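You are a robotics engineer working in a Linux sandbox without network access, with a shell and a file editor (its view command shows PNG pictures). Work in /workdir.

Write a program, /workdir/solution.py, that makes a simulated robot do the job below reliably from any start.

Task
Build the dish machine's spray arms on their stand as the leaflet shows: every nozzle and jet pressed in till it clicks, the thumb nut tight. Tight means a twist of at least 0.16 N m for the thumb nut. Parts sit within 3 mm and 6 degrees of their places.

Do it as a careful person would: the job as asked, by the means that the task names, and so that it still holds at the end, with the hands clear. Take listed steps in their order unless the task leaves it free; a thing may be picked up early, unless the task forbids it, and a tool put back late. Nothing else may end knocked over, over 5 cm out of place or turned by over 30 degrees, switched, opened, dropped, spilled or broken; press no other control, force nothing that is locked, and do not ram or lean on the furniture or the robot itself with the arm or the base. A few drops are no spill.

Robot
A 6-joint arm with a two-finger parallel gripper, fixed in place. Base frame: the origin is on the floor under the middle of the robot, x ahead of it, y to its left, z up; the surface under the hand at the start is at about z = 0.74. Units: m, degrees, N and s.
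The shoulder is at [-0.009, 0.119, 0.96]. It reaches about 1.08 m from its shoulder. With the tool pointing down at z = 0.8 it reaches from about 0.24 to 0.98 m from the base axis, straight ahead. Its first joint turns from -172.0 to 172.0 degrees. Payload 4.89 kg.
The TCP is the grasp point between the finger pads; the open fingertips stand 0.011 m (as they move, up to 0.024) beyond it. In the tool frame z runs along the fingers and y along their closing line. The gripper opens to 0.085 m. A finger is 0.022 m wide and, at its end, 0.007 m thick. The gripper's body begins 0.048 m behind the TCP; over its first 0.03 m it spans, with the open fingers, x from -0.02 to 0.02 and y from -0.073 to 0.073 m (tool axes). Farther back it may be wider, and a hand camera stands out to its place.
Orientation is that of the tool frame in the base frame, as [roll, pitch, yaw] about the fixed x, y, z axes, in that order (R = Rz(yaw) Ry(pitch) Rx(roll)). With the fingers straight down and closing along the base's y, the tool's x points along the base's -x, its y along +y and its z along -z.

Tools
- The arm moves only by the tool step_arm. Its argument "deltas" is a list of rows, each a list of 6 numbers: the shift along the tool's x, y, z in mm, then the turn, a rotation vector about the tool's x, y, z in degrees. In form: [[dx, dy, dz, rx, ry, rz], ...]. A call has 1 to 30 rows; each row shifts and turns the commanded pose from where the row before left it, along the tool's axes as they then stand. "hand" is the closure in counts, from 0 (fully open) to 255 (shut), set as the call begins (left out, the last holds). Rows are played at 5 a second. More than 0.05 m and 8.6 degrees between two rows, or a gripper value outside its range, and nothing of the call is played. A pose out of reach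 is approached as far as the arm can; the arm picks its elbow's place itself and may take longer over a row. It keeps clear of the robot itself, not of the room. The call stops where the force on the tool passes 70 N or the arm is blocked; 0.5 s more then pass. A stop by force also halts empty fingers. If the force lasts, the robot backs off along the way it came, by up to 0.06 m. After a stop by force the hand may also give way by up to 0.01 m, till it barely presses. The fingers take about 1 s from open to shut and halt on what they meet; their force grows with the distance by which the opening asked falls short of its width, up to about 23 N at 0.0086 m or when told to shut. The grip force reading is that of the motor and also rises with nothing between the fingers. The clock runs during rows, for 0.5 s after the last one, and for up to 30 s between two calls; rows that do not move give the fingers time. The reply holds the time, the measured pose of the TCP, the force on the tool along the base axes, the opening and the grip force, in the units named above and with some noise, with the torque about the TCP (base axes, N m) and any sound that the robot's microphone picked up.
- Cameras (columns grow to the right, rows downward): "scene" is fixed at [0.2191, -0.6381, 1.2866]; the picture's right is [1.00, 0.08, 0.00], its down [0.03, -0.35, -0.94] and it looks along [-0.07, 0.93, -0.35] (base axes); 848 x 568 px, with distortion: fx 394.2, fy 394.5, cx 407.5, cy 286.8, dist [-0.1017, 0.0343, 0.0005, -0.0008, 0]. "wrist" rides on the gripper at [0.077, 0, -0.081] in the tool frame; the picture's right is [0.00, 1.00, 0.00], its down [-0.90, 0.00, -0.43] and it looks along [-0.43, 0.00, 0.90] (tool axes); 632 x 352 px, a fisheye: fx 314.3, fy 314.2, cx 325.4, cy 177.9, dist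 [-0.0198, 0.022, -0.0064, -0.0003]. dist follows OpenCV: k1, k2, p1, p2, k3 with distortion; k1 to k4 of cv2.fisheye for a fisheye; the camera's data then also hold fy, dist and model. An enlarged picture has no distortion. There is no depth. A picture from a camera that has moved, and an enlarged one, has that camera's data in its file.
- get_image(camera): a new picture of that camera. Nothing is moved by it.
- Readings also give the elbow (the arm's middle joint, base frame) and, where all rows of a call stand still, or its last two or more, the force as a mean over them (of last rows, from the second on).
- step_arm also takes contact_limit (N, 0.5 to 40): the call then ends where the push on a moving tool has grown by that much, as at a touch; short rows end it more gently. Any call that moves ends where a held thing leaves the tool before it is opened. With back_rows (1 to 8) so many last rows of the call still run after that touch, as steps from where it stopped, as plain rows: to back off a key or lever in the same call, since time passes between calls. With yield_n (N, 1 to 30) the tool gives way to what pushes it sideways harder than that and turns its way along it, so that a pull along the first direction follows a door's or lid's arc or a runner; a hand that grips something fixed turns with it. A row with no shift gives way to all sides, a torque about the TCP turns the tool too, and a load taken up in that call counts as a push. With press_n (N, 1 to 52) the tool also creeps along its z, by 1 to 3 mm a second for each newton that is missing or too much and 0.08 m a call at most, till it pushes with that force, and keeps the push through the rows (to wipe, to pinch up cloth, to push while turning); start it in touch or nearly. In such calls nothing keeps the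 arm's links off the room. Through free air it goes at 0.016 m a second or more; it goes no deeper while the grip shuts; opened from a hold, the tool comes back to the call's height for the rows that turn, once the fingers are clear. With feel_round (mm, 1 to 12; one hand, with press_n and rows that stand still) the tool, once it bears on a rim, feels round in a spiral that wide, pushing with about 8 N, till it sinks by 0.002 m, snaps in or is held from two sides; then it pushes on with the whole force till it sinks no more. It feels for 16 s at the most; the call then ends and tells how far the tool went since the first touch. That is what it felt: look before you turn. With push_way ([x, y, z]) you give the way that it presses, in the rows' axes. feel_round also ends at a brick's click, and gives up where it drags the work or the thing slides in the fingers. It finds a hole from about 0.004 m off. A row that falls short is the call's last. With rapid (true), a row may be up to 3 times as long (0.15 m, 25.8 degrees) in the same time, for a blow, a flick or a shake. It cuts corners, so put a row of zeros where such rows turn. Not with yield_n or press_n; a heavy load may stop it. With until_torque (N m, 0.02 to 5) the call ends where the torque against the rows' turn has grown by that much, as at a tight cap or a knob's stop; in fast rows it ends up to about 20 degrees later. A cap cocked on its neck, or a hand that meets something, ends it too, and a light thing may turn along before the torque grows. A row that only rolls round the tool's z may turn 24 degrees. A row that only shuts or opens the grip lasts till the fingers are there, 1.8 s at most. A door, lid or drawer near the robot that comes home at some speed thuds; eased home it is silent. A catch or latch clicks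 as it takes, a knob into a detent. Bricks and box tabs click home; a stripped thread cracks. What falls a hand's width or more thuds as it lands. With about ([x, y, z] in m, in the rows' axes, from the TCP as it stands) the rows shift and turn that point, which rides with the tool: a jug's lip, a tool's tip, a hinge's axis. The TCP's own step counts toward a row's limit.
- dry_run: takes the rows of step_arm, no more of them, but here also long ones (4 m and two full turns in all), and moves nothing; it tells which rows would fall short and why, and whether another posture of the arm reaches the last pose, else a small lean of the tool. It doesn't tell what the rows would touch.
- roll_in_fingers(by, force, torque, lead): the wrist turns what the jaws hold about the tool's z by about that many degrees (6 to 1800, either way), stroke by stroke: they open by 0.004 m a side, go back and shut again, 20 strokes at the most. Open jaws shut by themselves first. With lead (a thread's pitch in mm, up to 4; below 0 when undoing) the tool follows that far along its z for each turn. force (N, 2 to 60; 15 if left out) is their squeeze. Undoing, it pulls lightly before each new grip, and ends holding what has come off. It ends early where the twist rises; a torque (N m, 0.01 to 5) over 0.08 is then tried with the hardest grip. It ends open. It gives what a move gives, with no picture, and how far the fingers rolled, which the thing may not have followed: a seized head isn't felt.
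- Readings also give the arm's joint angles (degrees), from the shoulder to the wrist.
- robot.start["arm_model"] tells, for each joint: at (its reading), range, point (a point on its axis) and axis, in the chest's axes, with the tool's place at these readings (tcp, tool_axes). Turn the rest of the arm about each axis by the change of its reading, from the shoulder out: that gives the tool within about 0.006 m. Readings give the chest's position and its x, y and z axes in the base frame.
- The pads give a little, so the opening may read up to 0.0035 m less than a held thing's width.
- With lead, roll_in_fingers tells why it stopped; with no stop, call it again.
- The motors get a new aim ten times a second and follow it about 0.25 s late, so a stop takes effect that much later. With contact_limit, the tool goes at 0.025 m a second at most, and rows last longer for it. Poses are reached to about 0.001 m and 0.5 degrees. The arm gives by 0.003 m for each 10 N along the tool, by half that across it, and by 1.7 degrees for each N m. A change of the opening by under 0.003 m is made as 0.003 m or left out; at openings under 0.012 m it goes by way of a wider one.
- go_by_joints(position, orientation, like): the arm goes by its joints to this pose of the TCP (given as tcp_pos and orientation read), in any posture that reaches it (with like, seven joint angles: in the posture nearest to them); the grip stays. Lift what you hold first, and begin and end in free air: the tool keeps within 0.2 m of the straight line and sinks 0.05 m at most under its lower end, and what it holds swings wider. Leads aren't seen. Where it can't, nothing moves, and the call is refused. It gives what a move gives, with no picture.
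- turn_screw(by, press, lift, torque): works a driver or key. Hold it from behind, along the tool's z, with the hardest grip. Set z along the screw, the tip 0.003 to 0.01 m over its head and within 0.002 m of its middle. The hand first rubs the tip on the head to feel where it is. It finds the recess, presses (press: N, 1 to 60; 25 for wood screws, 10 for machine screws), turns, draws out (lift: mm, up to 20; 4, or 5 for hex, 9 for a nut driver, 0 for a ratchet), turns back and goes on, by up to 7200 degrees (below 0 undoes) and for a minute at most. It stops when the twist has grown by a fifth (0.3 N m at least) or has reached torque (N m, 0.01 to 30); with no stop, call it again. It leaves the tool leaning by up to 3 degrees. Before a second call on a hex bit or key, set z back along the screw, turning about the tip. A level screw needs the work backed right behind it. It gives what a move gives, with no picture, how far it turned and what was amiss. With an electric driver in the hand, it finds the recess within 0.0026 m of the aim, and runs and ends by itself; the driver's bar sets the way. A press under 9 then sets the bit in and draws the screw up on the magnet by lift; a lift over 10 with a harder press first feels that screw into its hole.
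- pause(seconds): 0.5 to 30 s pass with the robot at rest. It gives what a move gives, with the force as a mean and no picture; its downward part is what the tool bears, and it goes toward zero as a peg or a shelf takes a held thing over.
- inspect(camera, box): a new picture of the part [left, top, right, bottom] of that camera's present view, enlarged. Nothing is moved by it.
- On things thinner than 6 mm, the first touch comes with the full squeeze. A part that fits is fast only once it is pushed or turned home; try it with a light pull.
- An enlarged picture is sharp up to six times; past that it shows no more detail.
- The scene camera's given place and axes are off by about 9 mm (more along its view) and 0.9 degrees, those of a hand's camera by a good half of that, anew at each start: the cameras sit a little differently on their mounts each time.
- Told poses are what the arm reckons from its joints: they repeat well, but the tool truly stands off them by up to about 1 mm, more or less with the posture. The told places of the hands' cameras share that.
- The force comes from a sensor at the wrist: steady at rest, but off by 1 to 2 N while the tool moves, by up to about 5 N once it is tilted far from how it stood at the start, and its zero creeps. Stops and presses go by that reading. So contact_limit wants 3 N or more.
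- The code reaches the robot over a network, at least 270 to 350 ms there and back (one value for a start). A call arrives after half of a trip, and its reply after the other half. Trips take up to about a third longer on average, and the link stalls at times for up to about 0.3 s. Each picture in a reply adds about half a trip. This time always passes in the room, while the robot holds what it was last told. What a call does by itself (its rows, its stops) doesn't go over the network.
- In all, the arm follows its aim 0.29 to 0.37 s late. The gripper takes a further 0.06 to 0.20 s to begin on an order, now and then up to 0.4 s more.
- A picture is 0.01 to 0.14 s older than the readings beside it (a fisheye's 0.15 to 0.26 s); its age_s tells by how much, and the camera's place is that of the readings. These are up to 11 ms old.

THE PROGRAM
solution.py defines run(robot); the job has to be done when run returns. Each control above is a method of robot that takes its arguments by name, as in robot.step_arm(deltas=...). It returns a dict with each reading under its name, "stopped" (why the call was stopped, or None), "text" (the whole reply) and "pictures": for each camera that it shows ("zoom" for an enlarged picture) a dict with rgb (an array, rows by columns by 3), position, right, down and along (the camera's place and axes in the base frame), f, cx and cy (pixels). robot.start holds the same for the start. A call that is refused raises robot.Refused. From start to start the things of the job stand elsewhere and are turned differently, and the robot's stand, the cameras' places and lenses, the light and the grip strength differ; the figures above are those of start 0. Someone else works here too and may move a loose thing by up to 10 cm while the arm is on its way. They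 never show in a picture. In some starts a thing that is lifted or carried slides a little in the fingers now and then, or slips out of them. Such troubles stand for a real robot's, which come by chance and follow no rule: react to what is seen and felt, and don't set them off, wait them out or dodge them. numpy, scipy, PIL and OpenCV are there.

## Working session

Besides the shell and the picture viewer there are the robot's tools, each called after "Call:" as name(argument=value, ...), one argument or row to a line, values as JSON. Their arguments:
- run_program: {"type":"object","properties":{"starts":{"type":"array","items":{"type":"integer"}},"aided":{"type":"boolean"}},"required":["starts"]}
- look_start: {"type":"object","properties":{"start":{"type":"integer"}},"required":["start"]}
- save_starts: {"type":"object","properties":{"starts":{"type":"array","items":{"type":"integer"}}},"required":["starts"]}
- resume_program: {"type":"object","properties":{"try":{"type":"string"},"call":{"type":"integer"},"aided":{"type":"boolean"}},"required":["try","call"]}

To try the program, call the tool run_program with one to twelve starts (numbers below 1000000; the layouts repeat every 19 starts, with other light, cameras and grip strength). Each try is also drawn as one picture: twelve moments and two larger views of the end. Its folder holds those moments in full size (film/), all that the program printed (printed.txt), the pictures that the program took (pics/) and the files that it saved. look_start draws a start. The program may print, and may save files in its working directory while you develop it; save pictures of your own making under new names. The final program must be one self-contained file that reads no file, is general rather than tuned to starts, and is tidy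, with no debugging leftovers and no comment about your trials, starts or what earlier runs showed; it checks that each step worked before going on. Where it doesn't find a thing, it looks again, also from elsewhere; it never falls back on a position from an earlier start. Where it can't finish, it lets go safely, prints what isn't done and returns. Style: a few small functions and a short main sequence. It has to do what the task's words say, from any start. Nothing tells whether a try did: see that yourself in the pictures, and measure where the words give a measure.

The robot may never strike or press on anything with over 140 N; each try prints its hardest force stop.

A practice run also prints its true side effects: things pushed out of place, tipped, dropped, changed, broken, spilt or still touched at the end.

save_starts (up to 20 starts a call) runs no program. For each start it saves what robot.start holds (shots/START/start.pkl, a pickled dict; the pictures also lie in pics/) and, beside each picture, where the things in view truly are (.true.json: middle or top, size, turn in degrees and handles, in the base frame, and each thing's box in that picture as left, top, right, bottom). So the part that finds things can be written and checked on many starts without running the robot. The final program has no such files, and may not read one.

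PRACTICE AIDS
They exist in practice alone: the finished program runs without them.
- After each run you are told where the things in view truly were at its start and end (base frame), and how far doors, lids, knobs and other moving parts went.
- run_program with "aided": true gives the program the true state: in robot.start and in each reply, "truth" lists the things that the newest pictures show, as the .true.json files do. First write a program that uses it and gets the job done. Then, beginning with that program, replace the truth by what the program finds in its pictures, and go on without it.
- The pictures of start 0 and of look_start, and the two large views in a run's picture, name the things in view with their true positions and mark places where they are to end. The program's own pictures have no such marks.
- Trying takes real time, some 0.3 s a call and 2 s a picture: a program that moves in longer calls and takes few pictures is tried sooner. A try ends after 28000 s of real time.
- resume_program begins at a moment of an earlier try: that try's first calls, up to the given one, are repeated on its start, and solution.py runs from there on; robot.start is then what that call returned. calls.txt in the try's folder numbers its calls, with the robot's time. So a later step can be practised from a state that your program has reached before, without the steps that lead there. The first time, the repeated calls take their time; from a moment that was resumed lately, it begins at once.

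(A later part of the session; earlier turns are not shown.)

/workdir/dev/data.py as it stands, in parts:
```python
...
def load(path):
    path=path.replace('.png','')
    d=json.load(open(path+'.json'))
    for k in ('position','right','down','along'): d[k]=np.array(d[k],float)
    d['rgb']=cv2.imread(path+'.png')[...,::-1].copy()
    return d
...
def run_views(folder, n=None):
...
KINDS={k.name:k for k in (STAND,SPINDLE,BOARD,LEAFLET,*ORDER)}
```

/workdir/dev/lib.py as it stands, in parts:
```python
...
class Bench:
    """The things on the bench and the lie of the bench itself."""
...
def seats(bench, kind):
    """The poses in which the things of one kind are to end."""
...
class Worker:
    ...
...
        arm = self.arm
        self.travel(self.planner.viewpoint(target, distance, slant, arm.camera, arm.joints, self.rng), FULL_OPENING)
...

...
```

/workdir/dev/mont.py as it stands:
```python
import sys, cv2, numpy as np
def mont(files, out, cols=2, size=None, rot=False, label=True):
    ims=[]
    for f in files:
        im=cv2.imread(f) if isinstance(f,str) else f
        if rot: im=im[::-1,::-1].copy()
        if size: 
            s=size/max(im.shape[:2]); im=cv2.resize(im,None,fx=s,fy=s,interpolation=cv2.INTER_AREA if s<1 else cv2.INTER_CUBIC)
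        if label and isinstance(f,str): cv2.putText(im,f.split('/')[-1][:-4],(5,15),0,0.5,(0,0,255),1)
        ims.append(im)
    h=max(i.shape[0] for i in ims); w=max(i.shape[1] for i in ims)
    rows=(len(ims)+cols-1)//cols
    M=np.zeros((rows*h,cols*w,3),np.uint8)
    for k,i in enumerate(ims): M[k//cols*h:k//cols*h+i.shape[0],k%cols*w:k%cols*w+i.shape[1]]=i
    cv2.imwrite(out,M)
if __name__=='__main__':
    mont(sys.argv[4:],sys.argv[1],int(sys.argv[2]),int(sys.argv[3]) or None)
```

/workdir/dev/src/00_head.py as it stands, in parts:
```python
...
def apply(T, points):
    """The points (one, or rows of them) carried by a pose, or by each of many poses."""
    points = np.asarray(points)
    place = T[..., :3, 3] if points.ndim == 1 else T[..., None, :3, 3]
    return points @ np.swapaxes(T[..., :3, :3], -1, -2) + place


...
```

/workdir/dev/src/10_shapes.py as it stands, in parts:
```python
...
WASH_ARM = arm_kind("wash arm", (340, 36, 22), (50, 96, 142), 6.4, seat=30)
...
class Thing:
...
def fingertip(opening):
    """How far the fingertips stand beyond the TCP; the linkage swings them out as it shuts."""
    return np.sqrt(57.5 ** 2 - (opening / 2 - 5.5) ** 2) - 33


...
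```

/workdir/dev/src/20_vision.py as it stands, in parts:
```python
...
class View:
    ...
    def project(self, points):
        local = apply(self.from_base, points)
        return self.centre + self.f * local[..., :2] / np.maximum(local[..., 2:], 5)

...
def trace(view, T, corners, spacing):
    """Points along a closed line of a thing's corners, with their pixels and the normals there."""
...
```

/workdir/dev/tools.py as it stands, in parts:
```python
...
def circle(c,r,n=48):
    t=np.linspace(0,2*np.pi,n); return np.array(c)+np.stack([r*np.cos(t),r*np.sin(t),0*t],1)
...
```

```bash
        cost = grip_cost(thing, tools) + planner.strain(tools, HOVER) + penalty
        cost += 0 if near is None else turn_between(tools, near) / 6
        tools, cost = tools[np.isfinite(cost)], cost[np.isfinite(cost)]
        clear = (site.body_rise(tools) <= 0) & (site.finger_rise(tools, width + 2 * room, width, margin) < 0.3)
        grips += [Grip(tool, width + 2 * room, value) for tool, value in zip(tools[clear], cost[clear])]
    return sorted(grips, key=lambda grip: grip.cost)


def choose_grip(grips, thing, berth):
    """The best of the grips with which the part can also be put in the berth; None if there is none."""
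    best, least = None, np.inf
    for grip in islice((grip for grip in grips if len(berth.tools(inverse(grip.tool) @ thing.pose))), 200):
        if grip.cost < least - 1:
            cost = grip.cost + berth.best(inverse(grip.tool) @ thing.pose)[0]
            if cost < least:
                best, least = Grip(grip.tool, grip.opening, cost), cost
    return best


def seats(bench, kind):
    """The poses in which the things of one kind are to end."""
    carrier = PLUGS.get(kind, kind)
    base = bench.stand @ flat_pose(carrier.seat * Z, 90 if carrier is RINSE_ARM else 0)
    if kind not in PLUGS:
        return [base]
    return [base @ pose((x, 0, kind.seat - carrier.seat)) for x in sorted(carrier.holes, key=abs)]


def built_before(bench, kind):
    """The things that will be on the stand when the turn of this kind comes."""
    return [Thing(earlier, seat, True) for earlier in ORDER[:ORDER.index(kind)] for seat in seats(bench, earlier)]


def seat_berth(planner, things, kind, seat):
    poses = seat @ flat_pose((0, 0, 0), np.arange(0, 360, 180 if kind in ARMS else 15))
    if kind in PLUGS:
        return Berth(planner, things, kind, poses, short=5)
    if kind is SLEEVE:
        poses = np.vstack([poses, poses @ pose(kind.height * Z, turn(X, 180))])
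    return Berth(planner, things, kind, poses, SPINDLE.height - kind.seat + HOVER, steepest=6 if kind is NUT else 50)


def spare_berths(planner, things, thing):
    """Free places on the bench, best first, where a part can be laid so that it is then easy to grip."""
    bench, kind = planner.bench, thing.kind
    lying = kind in PLUGS or (kind is SLEEVE and abs(thing.axis[2]) < 0.7)
    rests = pose(Z * kind.width / 2, turn(Y, 90) @ turn(Z, [0, 180])) if lying else pose(kind.middle)[None]
    rests = flat_pose((0, 0, 0), np.arange(0, 360, 20))[:, None] @ rests @ pose(-kind.middle)
    relief = bench.relief(things + built_before(bench, NUT))
    relief.heights[bench.top == 0] += 50
    spots = bench.patch.points(np.argwhere(bench.top[::6, ::6])[:, ::-1] * 6, bench.level)
    cost = np.linalg.norm(spots - thing.middle, axis=1) / 100 + np.abs(np.linalg.norm(spots[:, :2], axis=1) - 660) / 50
    cost += sum(2 * (relief.near(spots, margin) > bench.level + 1) for margin in (56, 72, 96))
    cost[relief.near(spots, 40) > bench.level + 1] = np.inf
    for _ in range(12):
        spot = spots[cost.argmin()]
        if np.isinf(cost.min()):
            return
        cost[np.linalg.norm(spots - spot, axis=1) < 70] = np.inf
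        poses = shifted(rests, spot).reshape(-1, 4, 4)
        later = poses[:, None] @ aimed(kind.middle, [0, 180], -50 if lying else -30) @ pose(-fingertip(kind.width) * Z)
        later = later[np.arange(len(poses)), lean_of(later).argmin(1)]
        easy = (planner.strain(later, HOVER) < 1) & (planner.rise(shifted(later, 12 * Z), BODY_SKIN, relief, 14) <= 0)
        easy &= relief.near(apply(poses, skin(kind.solids, 10)), 24).max(1) < bench.level + 1
        if easy.any():
            yield Berth(planner, things, kind, poses[easy])


EOF
python3 - <<'EOF'
p='/workdir/dev/src/50_plan.py'; s=open(p).read()
s=s.replace('''class Planner:''','''def turn_between(tools, other):
    traces = np.sum(tools[..., :3, :3] * other[:3, :3], axis=(-1, -2))
    return np.degrees(np.arccos(np.clip((traces - 1) / 2, -1, 1)))


class Planner:''')
open(p,'w').write(s)
EOF
cat > dev/src/60_job.py <<'EOF'
# ---------------------------------------------------------------- looking around

class Worker:
    """The arm at the bench: it knows what is there and what it holds, and finds its own way."""

    def __init__(self, robot):
        self.arm, self.rng = Arm(robot), np.random.default_rng(0)
        self.bench = self.planner = self.held = None

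    def travel(self, goal, opening=None):
        """Goes to the goal, or to the lowest pose above it that is well clear of everything."""
        points = [hand_skin(max(self.arm.opening, opening or 0))]
        if self.held:
            points.append(apply(self.held.pose, skin(self.held.kind.solids, 10)))
        line = [self.arm.aim, *self.arm.line(self.arm.aim, goal, stride=20)]
        self.arm.land(self.planner.way(line, np.vstack(points)), opening)

    def holds(self):
        width = self.held.kind.width if self.held else np.inf
        return width - 4.5 < self.arm.opening < width + 2.5

    def check_hold(self):
        if not self.holds():
            raise Trouble(f"the {self.held.kind.name} is not in the fingers")

    def view(self, target, distance, half_width, slant):
        """A picture of a place from a clear viewpoint."""
        arm = self.arm
        self.travel(self.planner.viewpoint(target, distance, slant, arm.camera, arm.joints, self.rng), FULL_OPENING)
        return arm.picture(target, half_width)

    def look(self, target, distance=240, half_width=110, slant=12):
        """Takes a picture of a place and notes the small parts that it shows."""
        view = self.view(target, distance, half_width, slant)
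        self.bench.update(view)
        return view


def high_pose(heading):
    """A pose well above the bench from which the camera looks out along a heading."""
    return aimed(turn(Z, heading) @ X * 540 + Z * (BENCH_LEVEL + 400), heading, 12)


def from_above(arm, heading, radii, half_width):
    """Pictures of places along a heading, taken from high up; none if the arm cannot turn that far."""
    try:
        arm.move(high_pose(heading), FULL_OPENING)
    except Trouble:
        return []
    return [arm.picture(turn(Z, heading) @ X * radius + Z * BENCH_LEVEL, half_width) for radius in radii]


def find_stand(arm):
    views = [arm.picture(apply(arm.pose, 350 * Z), 450)]
    ahead = heading_of(arm.pose[:3, 3])
    for heading in (None, 0, 40, -40, 75, -75):
        if heading is not None:
            views += from_above(arm, heading + ahead / 4, [600], 500)
        arm.camera.balance(views)
        stand = find_large(views[-1:], STAND, [], Patch(views[-1].tool[:3, 3], 700, 4), BENCH_LEVEL)
        if stand:
            return stand
    raise Trouble("the stand was not found")


def touch_level(arm, stand):
    """The height of the bench, from a light touch on the tip of the spindle."""
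    tip = apply(stand.pose, Z * (SPINDLE.height + fingertip(0)))
    arm.move(aimed(tip + 60 * Z, heading_of(tip), 0), 0)
    arm.move(shifted(arm.aim, -45 * Z))
    short = arm.descend(shifted(arm.aim, -25 * Z), limit=4)
    level = arm.pose[2, 3] - fingertip(0) - SPINDLE.height
    arm.lift(80)
    if short < 3:
        raise Trouble("the spindle is not where the pictures put it")
    return level


def calibrate(arm, stand):
    """Views the stand from several sides and solves for its pose and the camera's mount together."""
    target, views = stand.pose[:3, 3] + 30 * Z, []
    for heading, lean, gaze, distance in ((140, 0, 18, 330), (70, -15, 5, 300), (0, 25, 5, 350),
                                          (-140, -10, 10, 330), (-70, 10, 20, 330), (0, -20, 25, 290)):
        heading += heading_of(target)
        eye = target - distance * aimed(target, heading, lean + gaze)[:3, 2]
        arm.move(aimed(eye, heading, lean) @ pose(-arm.camera.on_tool[:3, 3]), FULL_OPENING)
        views.append(arm.picture(target, 190))
    hidden, heading = [view.hand for view in views], heading_of(stand.pose[:3, 0])
    stand.pose, support = fit(views, STAND, flat_pose([*stand.pose[:2, 3], BENCH_LEVEL], heading), (15, 2, 0.1, 3),
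                              (24, 20, 16, 12, 12, 8, 5, 3, 2), hidden, calibrate=True)
    if support < 0.5:
        raise Trouble("the stand could not be measured")
    guess = flat_pose([*stand.pose[:2, 3], touch_level(arm, stand)], heading_of(stand.pose[:3, 0]))
    stand.pose, _ = fit(views, STAND, guess, (2, 0.01, 0.002, 1), (3, 2, 2, 1, 1), hidden, calibrate=True)
    return views


def sweep(worker, views=()):
    """Maps the whole bench from above."""
    bench, views = worker.bench, list(views)
    headings = heading_of(bench.stand[:3, 3]) + np.arange(-2, 3) * 26 + worker.rng.uniform(-6, 6)
    worker.travel(high_pose(heading_of(worker.arm.pose[:3, 3])), FULL_OPENING)
    for heading in headings:
        views += from_above(worker.arm, heading, (520, 860), 290)
    bench.chart(views)
    for view in views:
        bench.update(view)


def survey(worker):
    """Finds the stand, calibrates the camera on it and maps the bench."""
    stand = find_stand(worker.arm)
    views = calibrate(worker.arm, stand)
    worker.bench = Bench(stand)
    worker.planner = Planner(worker.arm.kinematics, worker.bench)
    sweep(worker, views)


def search(worker, kind):
    """Looks for a loose part of that kind: where one was last seen, from above, and then all over."""
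    bench = worker.bench
    last = np.r_[bench.last_seen.get(kind, bench.stand[:3, 3])[:2], bench.level + 10]
    spots = bench.patch.points(np.argwhere(bench.top[10::45, 10::45])[:, ::-1] * 45 + 10, bench.level + 10)
    spots = sorted(spots, key=lambda spot: np.linalg.norm(spot - last))
    looks = [(last, 330, 190, slant) for slant in (10, 45, 45)] + [None] + [(spot, 280, 150, 30) for spot in spots]
    for look in [None] * 3 if kind in ARMS else looks:
        if bench.loose(kind):
            return
        with suppress(Trouble):
            worker.look(*look) if look else sweep(worker)
    if not bench.loose(kind):
        raise Trouble(f"no loose {kind.name} was found")


def examine(worker, thing):
    """Looks closely at a part before it is gripped; returns the picture."""
    bench = worker.bench
    if thing.kind in ARMS:
        view = worker.look(thing.middle, 370, 270)
        found = find_large([view], thing.kind, bench.others(thing), Patch(thing.middle, 340, 3), bench.level)
        if found:
            thing.pose = found.pose
            return view
    else:
        for _ in range(3):
            view = worker.look(thing.middle)
            if thing not in bench.things or thing.view is view:
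                break
        if thing in bench.things and thing.view is view:
            return view
    if thing in bench.things:
        bench.forget(thing)
    raise Trouble(f"the {thing.kind.name} is no longer there")


EOF
cat > dev/src/70_handle.py <<'EOF'
# ---------------------------------------------------------------- handling one part

DETENT = 5.0
THREAD_LEAD = 1.5
NUT_TORQUE = 0.3


def measure_again(worker, thing, first):
    """Measures a part in a picture from where the hand is, together with an earlier view of it."""
    kind, others = thing.kind, worker.bench.others(thing)
    views = [first, worker.arm.picture(thing.middle, 170 if kind in ARMS else 45)]
    hidden = [view.cover(others, thing.middle[2]) for view in views]
    doubt = (2, 0.1, 0.05, 1) if kind in ARMS else (2, 0.5, 1 if kind is NUT else 8, 8)
    if fit(views[1:], kind, thing.pose, doubt, (3, 2, 1.2), hidden[1:])[1] < 0.35:
        raise Trouble(f"the {kind.name} is not where it was")
    thing.pose, _ = fit(views, kind, thing.pose, doubt, (3, 2, 1.2, 1), hidden)


def measure_in_hand(worker):
    """Finds how the part sits between the fingers, also if it has slid there; returns the picture."""
    arm, held, kind = worker.arm, worker.held, worker.held.kind
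    worker.check_hold()
    view = arm.picture(apply(arm.pose, held.middle), 120 if kind in ARMS else 45)
    closing, fits = view.tool[:3, 1], []
    for slide, tilt in [(0, 0), *product((-6, 0, 6), (-15, 0, 15))]:
        guess = pose(held.middle + slide * unit(X + 0.76 * Z), turn(Y, tilt)) @ shifted(held.pose, -held.middle)
        fits.append(fit([view], kind, view.tool @ guess, (2, 1, 1, 4), (4, 3, 2, 1.2, 0.8), up=closing))
        if fits[0][1] > 0.55:
            break
    T, held.quality = max(fits, key=lambda result: result[1])
    if held.quality < 0.3:
        raise Trouble(f"the {kind.name} does not sit well in the fingers")
    held.pose = inverse(view.tool) @ T
    return view


def take(worker, thing, berth, grip, view):
    """Grips a part that the view has just shown, in a way that suits the berth, and lifts it."""
    arm, kind = worker.arm, thing.kind
    worker.travel(shifted(grip.tool, HOVER * Z), FULL_OPENING)
    measure_again(worker, thing, view)
    grip = choose_grip(clear_grips(worker.planner, worker.bench.things, thing, near=grip.tool), thing, berth)
    if not grip:
        raise Trouble(f"there is no room to grip the {kind.name}")
    worker.travel(shifted(grip.tool, 25 * Z), grip.opening)
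    if arm.descend(grip.tool) > 3:
        raise Trouble(f"the fingers met something over the {kind.name}")
    arm.set_opening(0)
    held = inverse(arm.pose) @ thing.pose
    worker.held = Thing(kind, shifted(held, -apply(held, kind.middle)[1] * Y))
    worker.bench.forget(thing)
    worker.check_hold()
    arm.lift(30)
    measure_in_hand(worker)


def aim_for(worker, berth):
    """The tool pose that puts the held part in the berth, and how far above it the hand has to stop."""
    cost, tool, short = berth.best(worker.held.pose, near=worker.arm.pose)
    if np.isinf(cost):
        raise Trouble(f"the {berth.kind.name} cannot be put down the way it is held")
    return tool, short


def let_go(worker):
    """Opens the fingers a little and lifts them clear."""
    worker.arm.set_opening(min(worker.arm.opening + 9, FULL_OPENING))
    worker.held = None
    worker.arm.lift(30)


def lay_down(worker, berth):
    """Sets the held part down on the bench, and notes where it is then."""
    arm = worker.arm
    worker.travel(aim_for(worker, berth)[0])
    measure_in_hand(worker)
    tool, _ = aim_for(worker, berth)
    worker.travel(tool)
    if arm.descend(shifted(tool, -3 * Z), limit=4) > 9:
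        raise Trouble(f"something is in the way under the {berth.kind.name}")
    worker.check_hold()
    worker.bench.things.append(Thing(berth.kind, tool @ worker.held.pose))
    let_go(worker)


def seat_shift(worker, view, kind):
    """How far the picture shows the seat to be from where it is taken to be, seen from this posture."""
    bench = worker.bench
    anchor = bench.of(PLUGS.get(kind, STAND))[0]
    hidden = view.cover(bench.others(anchor) + [Thing(kind, view.tool @ worker.held.pose)], anchor.pose[2, 3])
    T, support = fit([view], anchor.kind, anchor.pose, (1.5, 0.1, 0.02, 0.02), (2.5, 1.5, 1), [hidden])
    return (T - anchor.pose)[:3, 3] * [1, 1, 0] * (support > 0.4)


def work_in(worker, tool, enough):
    """Lowers the held part toward its seat and feels for the way where it sticks; True if it gets low enough."""
    arm, kind = worker.arm, worker.held.kind
    for _ in range(3):
        short = arm.descend(tool)
        worker.check_hold()
        if short < enough:
            return True
        centre = apply(arm.pose, worker.held.middle)
        if kind in ARMS and short < 18:
            arm.push(7, [pose(centre, turn(Z, angle)) @ shifted(arm.aim, -centre)
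                         for angle in 1.8 * np.sin(np.linspace(0, 2 * np.pi, 25))])
        else:
            arm.push(9, feel_round=4)
        reached = arm.pose
        if reached[2, 3] - tool[2, 3] < enough:
            return True
        if reached[2, 3] - tool[2, 3] > short - 1.5:
            return False
        tool = shifted(reached, (tool - reached)[2, 3] * Z)
    return False


def insert(worker, berth):
    """Puts the held part over its seat and lowers it there."""
    arm, kind = worker.arm, berth.kind
    entry = kind.band[0] if kind in PLUGS else SPINDLE.height - kind.seat
    for _ in range(3):
        worker.travel(shifted(aim_for(worker, berth)[0], (entry + 20) * Z))
        shift = seat_shift(worker, measure_in_hand(worker), kind)
        tool, short = aim_for(worker, berth)
        if turn_between(tool, arm.pose) > 10:
            continue
        arm.move(shifted(tool, shift + (entry + 5) * Z))
        depth, enough = (max(short, 2), DETENT + 2.2) if kind in PLUGS else (-1, entry - 1.5 if kind is NUT else 4)
        if work_in(worker, shifted(tool, shift + depth * Z), enough - depth):
            return let_go(worker)
        arm.lift(max(tool[2, 3] + entry + 20 - arm.pose[2, 3], 20))
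    raise Trouble(f"the {kind.name} would not go in")


def height_over_seat(worker, kind, seat):
    """Looks for a part on a seat; returns how many mm above home it is, or None if there is none."""
    bench, middle = worker.bench, apply(seat, kind.middle)
    view = worker.view(middle, *((330, 200) if kind in ARMS else (200, 50)), slant=40)
    hidden, results = view.cover(bench.things, middle[2] + 3), []
    for height in (0, 4, 8, 13):
        T, quality = fit([view], kind, shifted(seat, height * Z), (1, 3, 1, 0.5 if kind in ARMS else 25),
                         (3, 2, 1.2), [hidden])
        if kind.tint:
            quality *= likeness(view, kind, T, blobs(view, kind, hidden), hidden)[0]
        results.append((quality * (np.linalg.norm((T - seat)[:2, 3]) < 3), (T - seat)[2, 3]))
    quality, height = max(results)
    return height if quality > 0.4 else None


def reach_from_above(worker, place, opening, headings):
    """Brings the hand, pointing straight down, over a place on the stand; returns the pose to go down to."""
    tools = aimed(place + fingertip(opening) * Z, headings, 0)
    site = Site(worker.planner, worker.bench.things, place)
    cost = worker.planner.strain(tools, HOVER) + turn_between(tools, worker.arm.pose) / 60
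    cost[np.maximum(site.finger_rise(tools, opening, opening, 3), site.body_rise(tools)) > 0] = np.inf
    if np.isinf(cost.min()):
        raise Trouble("there is no room for the hand")
    worker.travel(tools[cost.argmin()], opening)
    return tools[cost.argmin()]


def press_home(worker, kind, seat):
    """Pushes a nozzle or jet with the shut fingertips until it has clicked."""
    arm = worker.arm
    tool = reach_from_above(worker, apply(seat, kind.height * Z), 0, np.arange(0, 360, 15))
    arm.heard.clear()
    if not -1.5 < arm.descend(shifted(tool, -3 * Z), limit=4) - 3 < DETENT + 3:
        raise Trouble(f"no {kind.name} stands in the hole")
    for force in (20, 28, 38):
        arm.push(force)
        home = arm.pose[2, 3] - tool[2, 3] < 1.8
        if home and arm.heard:
            break
    arm.lift(50)
    if not home:
        raise Trouble(f"the {kind.name} did not click home")


def tighten(worker, seat, height):
    """Screws the nut down until it takes the torque."""
    arm = worker.arm
    place = apply(seat, (height + 4) * Z)
    tool = reach_from_above(worker, place, NUT.width + 12, np.arange(0, 360, 15))
    if arm.descend(tool) > 3:
        raise Trouble("the fingers met something over the thumb nut")
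    for _ in range(5):
        arm.call("roll_in_fingers", by=1800, force=15, torque=NUT_TORQUE, lead=THREAD_LEAD)
        print(arm.reading["text"][-420:])
        if "torque" in (arm.reading["stopped"] or ""):
            break
    arm.lift(50)


# ---------------------------------------------------------------- the job

def set_aside(worker, thing, view):
    """Moves a part that the view has just shown to a free place where it is easy to grip."""
    planner, bench = worker.planner, worker.bench
    grips = clear_grips(planner, bench.things, thing)
    for berth in spare_berths(planner, bench.others(thing), thing) if grips else ():
        grip = choose_grip(grips, thing, berth)
        if grip:
            take(worker, thing, berth, grip, view)
            return lay_down(worker, berth)
    raise Trouble(f"there is no room to grip the {thing.kind.name}")


def recover(worker):
    """After a step has failed: gets the hand clear and empty, and notes where a lost part may be."""
    arm, bench = worker.arm, worker.bench
    if worker.held and not worker.holds():
        bench.last_seen[worker.held.kind] = apply(arm.pose, worker.held.middle)
        arm.set_opening(max(arm.opening, worker.held.kind.width) + 6)
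        worker.held = None
    arm.lift(30)
    if worker.held:
        carried = Thing(worker.held.kind, arm.pose @ worker.held.pose)
        for berth in spare_berths(worker.planner, bench.things, carried):
            with suppress(Trouble):
                return lay_down(worker, berth)
            if not worker.holds():
                return recover(worker)


def is_in_the_way(worker, thing):
    """Whether a part would be hard to see or to grip once the things before it are on the stand."""
    bench = worker.bench
    built = built_before(bench, thing.kind)
    if bench.relief(built).near(thing.middle, 110) < bench.level + 40:
        return False
    grips = clear_grips(worker.planner, bench.of(STAND, SPINDLE, BOARD, LEAFLET) + built, thing)
    return not grips or grips[0].cost > 6 or bench.relief(built).near(thing.middle, 24) > bench.level + 40


def clear_the_stand(worker):
    """Moves the parts aside that the arms would come to lie over."""
    tries = Counter()
    for _ in range(24):
        waiting = [thing for thing in worker.bench.loose(*SMALL) if tries[thing] < 2 and is_in_the_way(worker, thing)]
        if not waiting:
            return
        thing = min(waiting, key=tries.get if tries else lambda thing: 0)
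        tries[thing] += 1
        try:
            set_aside(worker, thing, examine(worker, thing))
        except Trouble as trouble:
            print(trouble)
            recover(worker)


def deliver(worker, kind, seat):
    """Brings a loose part of that kind to the seat, by way of a better place on the bench if need be."""
    planner, bench = worker.planner, worker.bench

    def plan(thing):
        berth = seat_berth(planner, bench.others(thing), kind, seat)
        return berth, choose_grip(clear_grips(planner, bench.things, thing), thing, berth)

    for _ in range(3):
        search(worker, kind)
        thing = min(bench.loose(kind), key=lambda thing: getattr(plan(thing)[1], "cost", 30) + 10 * thing.tries)
        thing.tries += 1
        view = examine(worker, thing)
        berth, grip = plan(thing)
        if grip and grip.cost < 12:
            take(worker, thing, berth, grip, view)
            return insert(worker, berth)
        set_aside(worker, thing, view)
    raise Trouble(f"the {kind.name} could not be brought to its place")


def install(worker, kind, seat):
    """Seats one part and makes it fast, checking each step and trying again where one fails."""
    height = None
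    for attempt in range(10):
        try:
            if attempt % 3 == 2:
                sweep(worker)
            if attempt:
                height = height_over_seat(worker, kind, seat)
            if height is None:
                deliver(worker, kind, seat)
                height = height_over_seat(worker, kind, seat)
            if height is None:
                raise Trouble(f"the {kind.name} is not on its seat")
            if kind in PLUGS:
                press_home(worker, kind, seat)
            elif kind is NUT:
                tighten(worker, seat, height)
            elif height > 2.5:
                raise Trouble(f"the {kind.name} is not down on its seat")
            worker.bench.things.append(Thing(kind, seat, seated=True))
            return
        except Trouble as trouble:
            print(trouble)
            recover(worker)
    raise Trouble(f"the {kind.name} could not be fitted")


def run(robot):
    worker = Worker(robot)
    try:
        survey(worker)
        clear_the_stand(worker)
        for kind in ORDER:
            for seat in seats(worker.bench, kind):
                install(worker, kind, seat)
    except Trouble as trouble:
        print(f"Not finished: {trouble}.")
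EOF
python3 - <<'EOF'
p='/workdir/dev/src/00_head.py'; s=open(p).read()
s=s.replace("import re\n","import re\nfrom collections import Counter\nfrom contextlib import suppress\n"); open(p,'w').write(s)
p='/workdir/dev/src/10_shapes.py'; s=open(p).read()
s=s.replace('''    sharpness: float = 0.0                      # pixels for each mm in the picture it was measured in
    quality: float = 0.0                        # how well its shape matched there
''','''    view: object = None                         # the picture it was last measured in
    quality: float = 0.0                        # how well its shape matched there
    tries: int = 0                              # how often the hand has gone for it
''')
open(p,'w').write(s)
p='/workdir/dev/src/35_bench.py'; s=open(p).read()
s=s.replace('''        kind, sharpness = thing.kind, view.scale(thing.middle)
        if sharpness < 0.8 * min(thing.sharpness, 2.5) or not view.shows(view.project(thing.middle)):''','''        kind, sharpness = thing.kind, min(thing.view.scale(thing.middle), 2.5) if thing.view else 0
        if view.scale(thing.middle) < 0.8 * sharpness or not view.shows(view.project(thing.middle)):''')
s=s.replace("thing.pose, thing.sharpness, thing.quality = T, sharpness, quality","thing.pose, thing.view, thing.quality = T, view, quality")
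s=s.replace("Thing(kind, T, sharpness=view.scale(place), quality=quality)","Thing(kind, T, view=view, quality=quality)")
open(p,'w').write(s)
p='/workdir/dev/src/70_handle.py'; s=open(p).read()
s=s.replace('''    tries = Counter()
    for _ in range(24):
        waiting = [thing for thing in worker.bench.loose(*SMALL) if tries[thing] < 2 and is_in_the_way(worker, thing)]
        if not waiting:
            return
        thing = min(waiting, key=tries.get if tries else lambda thing: 0)
        tries[thing] += 1
''','''    for _ in range(24):
        waiting = [thing for thing in worker.bench.loose(*SMALL) if thing.tries < 2 and is_in_the_way(worker, thing)]
        if not waiting:
            return
        thing = min(waiting, key=lambda thing: thing.tries)
        thing.tries += 1
''')
open(p,'w').write(s)
p='/workdir/dev/src/00_head.py'; s=open(p).read()
s=s.replace("from collections import Counter\n",""); open(p,'w').write(s)
EOF
cat > dev/tails/trace.py <<'EOF'


def _wrap(name, before=None, after=None):
    f = globals()[name]

    def g(*a, **k):
        if before:
            print(f"[{CALLS[0]}] {name}", before(*a, **k))
        r = f(*a, **k)
        if after:
            s = after(r, *a, **k)
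            if s is not None:
                print(f"[{CALLS[0]}] {name} ->", s)
        return r
    globals()[name] = g


def _th(t):
    return f"{t.kind.name} {t.middle} tilt {angle_between(t.axis, Z):.0f} q{t.quality:.2f}"


def _tool(T):
    return f"lean {lean_of(T):.0f}{'T' if T[2, 0] > 0 else 'U'}"


def _held(w):
    h = w.held
    return f"mid {h.middle} slant {np.degrees(np.arctan2(h.axis[0], -h.axis[2])):.1f} skew {np.degrees(h.axis[1]):.1f} q{h.quality:.2f} w{w.arm.opening:.1f}"


def _dump(w, name):
    b = w.bench
    pickle.dump((w.arm.camera.error, w.arm.camera.gain, b.top, b.ground, [(x.kind.name, x.pose) for x in b.things]), open(name, "wb"))


def _inhand(r, w):
    show("hand", r, [Thing(w.held.kind, r.tool @ w.held.pose)])
    return _held(w)


def _again(r, w, t, v):
    return _th(t)


def _survey(r, w):
    _dump(w, "bench.pkl")
    e = w.arm.camera.error
    return f"stand {w.bench.stand[:3, 3]} cam {e[:3, 3]} {rv(e)} counts {[len(w.bench.of(k)) for k in (BOARD, LEAFLET, *ORDER)]} cpu {time.process_time():.0f}"


_wrap("survey", after=_survey)
_wrap("sweep", before=lambda w, *a: "")
_wrap("examine", after=lambda r, w, t: _th(t))
_wrap("set_aside", before=lambda w, t, v: (_dump(w, f"b{CALLS[0]}.pkl"), t.kind.name)[1])
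_wrap("take", before=lambda w, t, b, g, v: f"{_tool(g.tool)} cost {g.cost:.1f} room {g.opening - t.kind.width:.0f} cover {pad_cover(t.kind, (inverse(g.tool) @ t.pose)[None])[0]}")
_wrap("measure_again", after=_again)
_wrap("measure_in_hand", before=None, after=_inhand)
_wrap("seat_shift", after=lambda r, *a: r)
_wrap("work_in", after=lambda r, w, tool, e: f"{r} {_tool(tool)} off {w.arm.pose[:3, 3] - tool[:3, 3]} enough {e:.1f} F {np.array(w.arm.reading['wrist_force'])}")
_wrap("height_over_seat", after=lambda r, w, k, s: f"{k.name} {r if r is None else round(r, 1)}")
_wrap("press_home", after=lambda r, w, *a: f"{w.arm.heard}")
_wrap("install", after=lambda r, w, k, s: f"DONE {k.name} t {w.arm.reading['clock']:.0f} cpu {time.process_time():.0f}")
_push = Arm.push


def _pushed(self, force, poses=None, **o):
    p = self.pose
    _push(self, force, poses, **o)
    extra = [l for l in self.reading["text"].split("\n") if not re.match(r"(clock|tcp_pos|orientation|wrist_force|torque|gripper_|joint|elbow|chest|mean force)", l)]
    print(f"[{CALLS[0]}]   push {force} {o} moved {self.pose[:3, 3] - p[:3, 3]} z {self.pose[2, 3]:.1f} F {np.array(self.reading['wrist_force'])} {' '.join(extra)[:200]}")


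Arm.push = _pushed
EOF
python3 - <<'EOF'
p='/workdir/dev/tails/log.py'; s=open(p).read()
s=s.replace("if VERBOSE[0] or r:","if VERBOSE[0] or (r and 'as much as was asked' not in r):")
s=s.replace('any("ound" in l or "click" in l for l in extra)','any("heard" in l and "snap" not in l for l in extra)')
open(p,'w').write(s)
EOF
dev/build.sh dev/tails/log.py dev/tails/trace.py; python3 -m pyflakes dev/lib.py 2>/dev/null | head
```

```text
(no output)
```

Call:
run_program(
  starts=[0],
)

```text
start 0: the program ran to its end; ended at 714 s after 258 calls; force stops 0; side effects: none; picture: runs/016_start0/film.png
truly, at the start (base frame, m): wash arm middle [0.582, 0.525, 0.751], turned -16.0 degrees; rinse arm middle [0.269, 0.591, 0.748], turned -135.0 degrees; thrust bearing middle [0.547, 0.293, 0.748], turned 2.0 degrees; spacer sleeve middle [0.813, 0.435, 0.757], turned 3.0 degrees; top washer middle [0.587, 0.135, 0.744], turned -27.0 degrees; wash nozzle middle [0.742, 0.285, 0.75], turned 115.0 degrees; wash nozzle middle [0.788, -0.046, 0.75], turned 56.0 degrees; wash nozzle middle [0.83, 0.009, 0.75], turned 51.0 degrees; wash nozzle middle [0.903, 0.276, 0.75], turned -95.0 degrees; wash nozzle middle [0.64, 0.152, 0.75], turned -23.0 degrees; wash nozzle middle [0.756, 0.245, 0.75], turned -70.0 degrees; rinse jet middle [0.723, 0.03, 0.756], turned 62.0 degrees; rinse jet middle [0.704, 0.355, 0.748], turned -150.0 degrees; rinse jet middle [0.849, 0.082, 0.756], turned 56.0 degrees; rinse jet middle [0.812, 0.133, 0.756], turned -140.0 degrees; thumb nut middle [0.919, 0.017, 0.749], turned -94.0 degrees
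truly, at the end (base frame, m): wash arm middle [0.58, 0.367, 0.781], turned -45.0 degrees; rinse arm middle [0.269, 0.591, 0.748], turned -135.0 degrees; thrust bearing middle [0.58, 0.368, 0.765], turned 57.0 degrees; spacer sleeve middle [0.813, 0.435, 0.757], turned 3.0 degrees; top washer middle [0.585, 0.13, 0.744], turned -32.0 degrees; wash nozzle middle [0.544, 0.402, 0.796], turned 46.0 degrees; wash nozzle middle [0.615, 0.331, 0.795], turned -15.0 degrees; wash nozzle middle [0.513, 0.428, 0.801], turned 72.0 degrees; wash nozzle middle [0.909, 0.353, 0.75], turned 172.0 degrees; wash nozzle middle [0.756, 0.245, 0.75], turned 20.0 degrees; rinse jet middle [0.723, 0.03, 0.756], turned 62.0 degrees; rinse jet middle [0.704, 0.355, 0.748], turned -150.0 degrees; rinse jet middle [0.849, 0.082, 0.756], turned 56.0 degrees; rinse jet middle [0.812, 0.133, 0.756], turned -140.0 degrees; thumb nut middle [0.919, 0.017, 0.749], turned -94.0 degrees; nozzle board middle [0.799, 0.141, 0.749], turned -45.0 degrees
10.5 465.1 812. ] F [0.  6.  3.6] T [0.17, 0.07, 0.0] w 19.1 stop stopped in row 6: it sank and bears again, or is held from two sides; the commanded pose is now the measured one
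[196]   push 9 {'feel_round': 4} moved [-0.2  3.3 -8.2] z 812.0 F [0.  6.  3.6] the tool went since the first touch: [0.0001, 0.0018, -0.0074] stopped in row 6: it sank and bears again, or is held from two sides; the commanded pose is now the measured one
[196] work_in -> True lean 67T off [-1.1 14.7 -1.9] enough 5.2 F [0.  6.  3.6]
[200] height_over_seat -> wash nozzle None
the wash nozzle is not on its seat
[201] sweep 
[219] height_over_seat -> wash nozzle None
[221] examine -> wash nozzle [566.9 470.5 749.8] tilt 90 q0.78
[221] take lean 23U cost 6.7 room 6 cover 9.0
[224] measure_again -> wash nozzle [566.5 470.7 752. ] tilt 91 q0.78
[229] measure_in_hand -> mid [-5.9 -0.3 20.3] slant 67.4 skew 0.5 q0.64 w20.1
[231] measure_in_hand -> mid [-5.4 -0.3 19.6] slant 66.7 skew 0.3 q0.57 w20.1
[231] seat_shift -> [-0.2 -2.   0. ]
  [234] step_arm n6 {'press_n': 9, 'push_way': [-0.9163627295622395, -0.0055897453911616934, 0.40031000813832246], 'feel_round': 4} pos [511.9 456.3 811.3] F [0.3 5.7 3.5] T [0.11, 0.04, -0.03] w 19.1 stop stopped in row 6: it sank and bears again, or is held from two sides; the commanded pose is now the measured one
[234]   push 9 {'feel_round': 4} moved [ -0.4   5.5 -10.6] z 811.3 F [0.3 5.7 3.5] the tool went since the first touch: [0.0002, 0.006, -0.0106] stopped in row 6: it sank and bears again, or is held from two sides; the commanded pose is now the measured one
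[234] work_in -> True lean 67T off [ 0.3  6.2 -1.4] enough 5.0 F [0.3 5.7 3.5]
[238] height_over_seat -> wash nozzle None
the wash nozzle is not on its seat
[241] height_over_seat -> wash nozzle None
[243] examine -> wash nozzle [755.1 248.6 749.8] tilt 88 q0.82
[243] set_aside wash nozzle
[243] take lean 32T cost 0.1 room 10 cover 12.0
[245] measure_again -> wash nozzle [755.1 248.1 751.1] tilt 86 q0.82
[250] measure_in_hand -> mid [ 2.8 -0.3 20.3] slant 117.2 skew 0.6 q0.77 w20.1
the wash nozzle cannot be put down the way it is held
[253] height_over_seat -> wash nozzle None
[255] examine -> wash nozzle [909.4 355.6 749.7] tilt 92 q0.86
[255] set_aside wash nozzle
[255] take lean 21T cost 0.2 room 10 cover 12.0
[257] measure_again -> wash nozzle [909.2 355.2 751.2] tilt 89 q0.86
there is no room to grip the wash nozzle
Not finished: step_arm was refused: -17 is not a number from 0 to 255.
```

```bash
cd /workdir && grep -v "step_arm n" runs/016_start0/printed.txt | cut -c1-170 | head -75
```

```text
[17] sweep 
[33] survey -> stand [580.  368.4 739.9] cam [ -1.6   7.4 -12.5] [-0.5  0.2 -0.1] counts [1, 1, 1, 1, 6, 4, 1, 4, 0, 1] cpu 25
[35] examine -> wash nozzle [742.9 283.4 749.7] tilt 88 q0.81
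[35] set_aside wash nozzle
[35] take lean 32T cost 0.2 room 10 cover 10.5
[37] measure_again -> wash nozzle [742.9 283.1 750.6] tilt 89 q0.81
[42] measure_in_hand -> mid [-3.  -0.4 19.9] slant 121.8 skew -0.1 q0.70 w20.1
[44] measure_in_hand -> mid [-3.  -0.3 19.8] slant 122.1 skew 0.0 q0.69 w20.1
the spacer sleeve is no longer there
[53] examine -> thrust bearing [547.4 292.2 745.4] tilt 8 q0.94
[53] take lean 45T cost 2.0 room 10 cover 7.5
[55] measure_again -> thrust bearing [547.2 292.9 747.5] tilt 7 q0.94
[60] measure_in_hand -> mid [-4.1 -0.6 20.7] slant 33.9 skew -0.3 q0.92 w33.7
the thrust bearing cannot be put down the way it is held
[63] height_over_seat -> thrust bearing None
[67] examine -> thrust bearing [621.  133.1 744.2] tilt 9 q0.95
[67] take lean 47T cost 2.2 room 10 cover 7.0
[69] measure_again -> thrust bearing [620.5 133.5 745.2] tilt 10 q0.95
[74] measure_in_hand -> mid [-10.   -0.4  19.8] slant 41.3 skew 1.0 q0.92 w33.7
[76] measure_in_hand -> mid [-9.6 -0.5 19.3] slant 41.9 skew 1.4 q0.87 w33.7
[76] seat_shift -> [ 0.4 -0.1 -0. ]
[78] work_in -> True lean 42T off [-0.3  0.1  1.9] enough 5.0 F [-1.4  0.5  0.2]
[82] height_over_seat -> thrust bearing 1.5
[82] install -> DONE thrust bearing t 223 cpu 48
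[84] examine -> wash arm [583.  526.1 750.9] tilt 0 q0.00
[84] take lean 30T cost 1.4 room 10 cover 19.5
[86] measure_again -> wash arm [582.8 525.8 750.9] tilt 0 q0.00
[91] measure_in_hand -> mid [10.8 -0.5 23.5] slant 29.3 skew -0.2 q0.62 w36.0
[93] measure_in_hand -> mid [10.9 -0.5 23.5] slant 30.1 skew -0.2 q0.62 w36.0
[93] seat_shift -> [ 0.3 -0.8 -0. ]
[96]   push 9 {'feel_round': 4} moved [ -0.4  -0.4 -78.9] z 795.2 F [10.3 12.7  0.2] the tool went since the first touch: [0.0001, -0.0007, -0.001]
[96] work_in -> True lean 30T off [-0.   0.1  0.5] enough 5.0 F [10.3 12.7  0.2]
[100] height_over_seat -> wash arm 0.6
[100] install -> DONE wash arm t 283 cpu 51
[102] examine -> wash nozzle [392.5 370.  749.7] tilt 92 q0.80
[102] take lean 25U cost 3.8 room 10 cover 9.5
[104] measure_again -> wash nozzle [392.4 370.1 751.4] tilt 91 q0.80
[109] measure_in_hand -> mid [-5.2 -0.5 22.5] slant 58.7 skew 0.8 q0.78 w19.5
[111] measure_in_hand -> mid [-5.1 -0.4 23. ] slant 57.9 skew 0.2 q0.67 w19.1
[111] seat_shift -> [ 0.2 -1.9  0. ]
[114]   push 9 {'feel_round': 4} moved [ 0.8  3.6 -6.1] z 818.9 F [-0.7  5.3  2.9] the tool went since the first touch: [0.0007, 0.0032, -0.0061] stopped in row 6: it san
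[114] work_in -> True lean 58T off [0.6 3.6 2.5] enough 5.2 F [-0.7  5.3  2.9]
[118] height_over_seat -> wash nozzle 6.8
[121]   push 20 {} moved [ 0.  -0.4 -5. ] z 832.7 F [-3.5 -2.  20.9] heard: snap
[122] press_home -> ['snap']
[122] install -> DONE wash nozzle t 349 cpu 58
[124] examine -> wash nozzle [903.4 278.8 749.7] tilt 92 q0.87
[124] set_aside wash nozzle
[124] take lean 36T cost 0.1 room 10 cover 10.0
[127] measure_again -> wash nozzle [903.3 278.8 749.9] tilt 92 q0.87
[132] measure_in_hand -> mid [-1.2 -0.3 18.5] slant 126.0 skew -0.1 q0.70 w20.1
the wash nozzle cannot be put down the way it is held
[135] height_over_seat -> wash nozzle None
[137] examine -> wash nozzle [786.4 -47.7 749.8] tilt 84 q0.89
[137] take lean 24U cost 2.9 room 10 cover 9.5
[140] measure_again -> wash nozzle [786.9 -47.7 751.7] tilt 89 q0.89
[145] measure_in_hand -> mid [-6.3 -0.3 22.3] slant 60.6 skew 0.5 q0.80 w20.1
[147] measure_in_hand -> mid [-6.1 -0.4 21.9] slant 60.4 skew 0.7 q0.78 w20.1
[147] seat_shift -> [-0.6  0.3  0. ]
[150]   push 9 {'feel_round': 4} moved [ 0.1 -2.2 -6. ] z 818.8 F [ 2.5 -0.7  2.7] the tool went since the first touch: [0.0, -0.0021, -0.0058] stopped in row 6: it sank 
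[150] work_in -> True lean 60T off [ 0.4 -2.1  2.8] enough 5.2 F [ 2.5 -0.7  2.7]
[154] height_over_seat -> wash nozzle 6.6
[157]   push 20 {} moved [ 0.2  0.1 -4.8] z 832.7 F [-0.7 -1.5 19.7] heard: snap
[158] press_home -> ['snap']
[158] install -> DONE wash nozzle t 450 cpu 71
[160] examine -> wash nozzle [828.    6.6 749.8] tilt 83 q0.80
[160] take lean 23U cost 2.8 room 10 cover 9.0
[163] measure_again -> wash nozzle [828.8   6.9 751.6] tilt 90 q0.80
[168] measure_in_hand -> mid [-5.8 -0.4 22.7] slant 60.0 skew 1.1 q0.79 w20.1
[170] measure_in_hand -> mid [-5.4 -0.4 22.2] slant 59.5 skew 1.2 q0.73 w20.1
[170] seat_shift -> [ 0.2 -2.2  0. ]
[173]   push 9 {'feel_round': 4} moved [-0.5 -5.3 -4.7] z 819.8 F [0.4 6.8 4. ] the tool went since the first touch: [-0.0002, -0.0053, -0.0047] stopped in row 6: it sank
[173] work_in -> True lean 59T off [ 0.4 -5.2  4. ] enough 5.2 F [0.4 6.8 4. ]
[177] height_over_seat -> wash nozzle None
the wash nozzle is not on its seat
```

```bash
cd /workdir && cat >> dev/data.py <<'EOF'
def run_pics(folder):
    """views of a run by call number, with that run's calibration"""
    vs=run_views(folder)
    calls=[int(l.split()[0]) for l in open(folder+'/calls.txt') if 'inspect' in l]
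    try:
        e,g,top,ground,th=pickle.load(open(folder+'/bench.pkl','rb'))
        vs[0].camera.error,vs[0].camera.gain=e,g
    except FileNotFoundError: th=[]
    return dict(zip(calls,vs)),[Thing(KINDS[a],b) for a,b in th]
def dots(im,view,pts,col=(0,255,0),s=1):
    for u,v in (view.project(pts)+0.5)*s-0.5:
        if abs(u)<3000 and abs(v)<3000: cv2.circle(im,(int(u*16),int(v*16)),12,col,-1,cv2.LINE_AA,4)
EOF
python3 - <<'EOF'
import sys; sys.path.insert(0,'/workdir/dev')
from data import *
V,th=run_pics('runs/016_start0')
print(list(V)[:40])
ims=[]
for c,op in ((9,85),(104,85),(111,19.1),(170,20.1)):
    v=V[c]; im=v.rgb[...,::-1].copy()
    tip=fingertip(op)
    for s in (1,-1):
        loop=np.array([[11,s*op/2,tip],[11,s*(op/2+7),tip],[11,s*(op/2+7),tip-37.5],[11,s*op/2,tip-37.5]])
        dots(im,v,apply(v.tool,trace(v,v.tool,loop,5)[0]))
    if c>105:
        b=Bench(th[0]); T=seats(b,WASH_ARM)[0]
        for m in WASH_ARM.marks: dots(im,v,apply(T,trace(v,T,m,6)[0]),(255,0,255))
    ims.append(im)
mont(ims,'v/e3.png',2)
EOF
```

```text
[1, 3, 5, 7, 9, 11, 13, 20, 21, 23, 24, 26, 27, 29, 30, 32, 33, 35, 37, 42, 44, 50, 53, 55, 60, 63, 65, 67, 69, 74, 76, 82, 84, 86, 91, 93, 100, 102, 104, 109]
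```

View /workdir/v/e3.png

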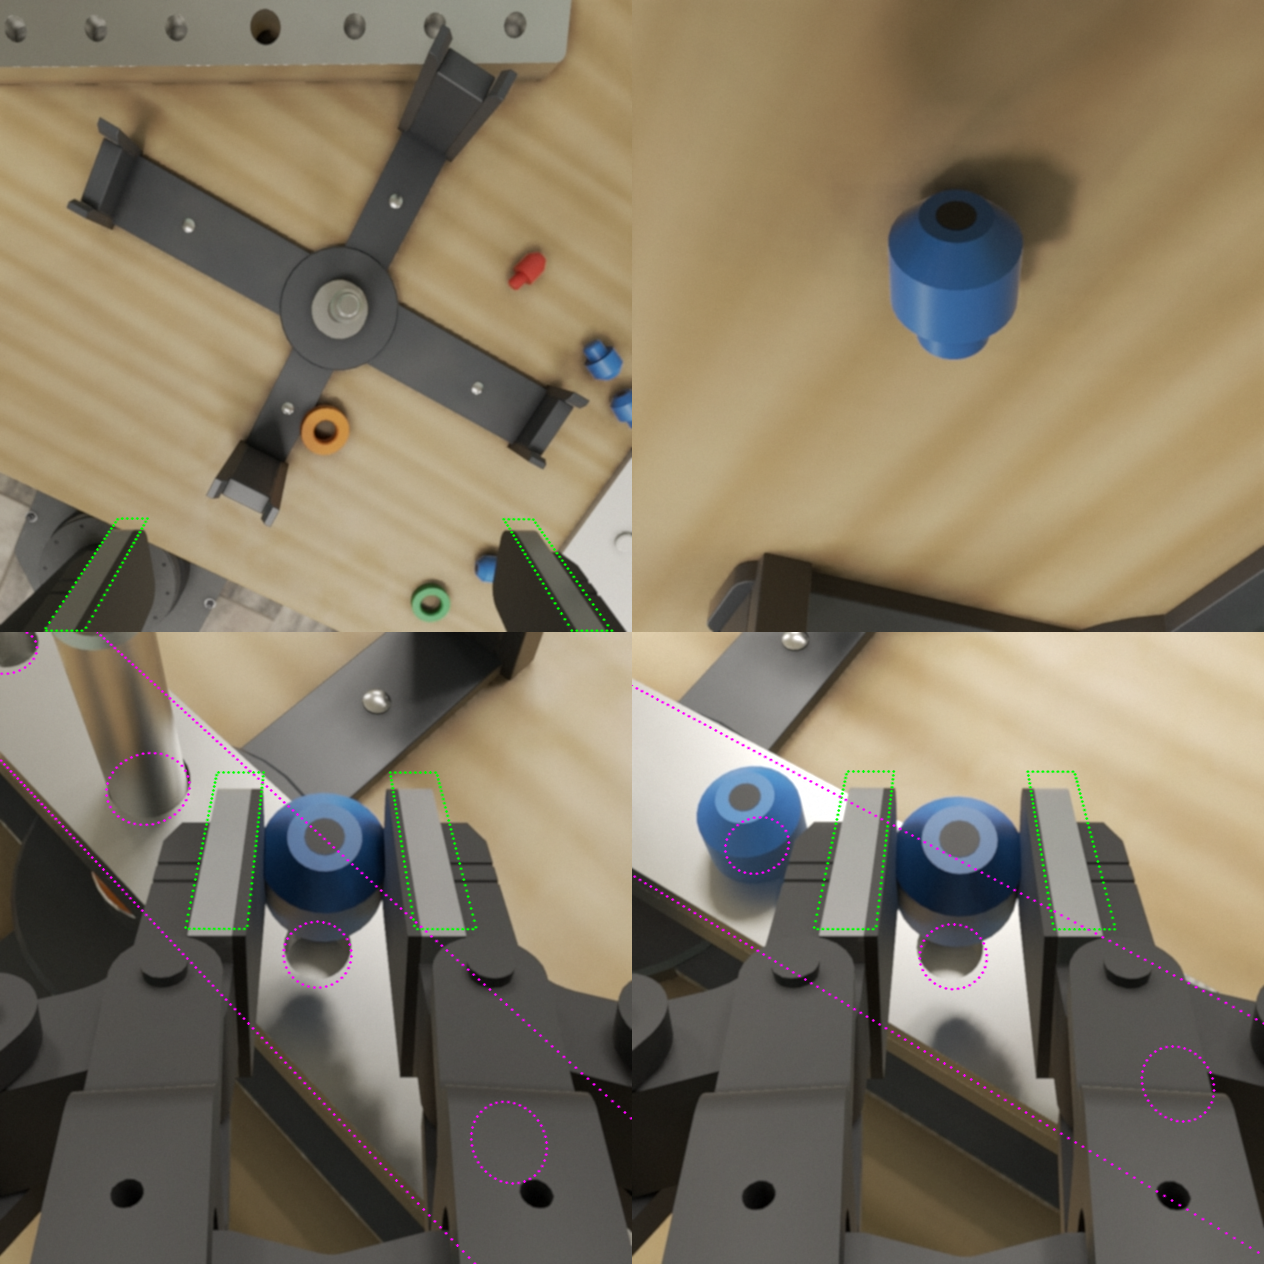

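```bash
cd /workdir && python3 - <<'EOF'
import sys; sys.path.insert(0,'/workdir/dev')
from data import *
ims=[]
for c in ('042','109','111','145','168','229'):
    im=cv2.imread(f'runs/016_start0/o_{c}_hand.png')
    ims.append(cv2.resize(im[110:350,205:445],(480,480),interpolation=cv2.INTER_CUBIC))
mont(ims,'v/e4.png',3)
EOF
```

```text
(no output)
```

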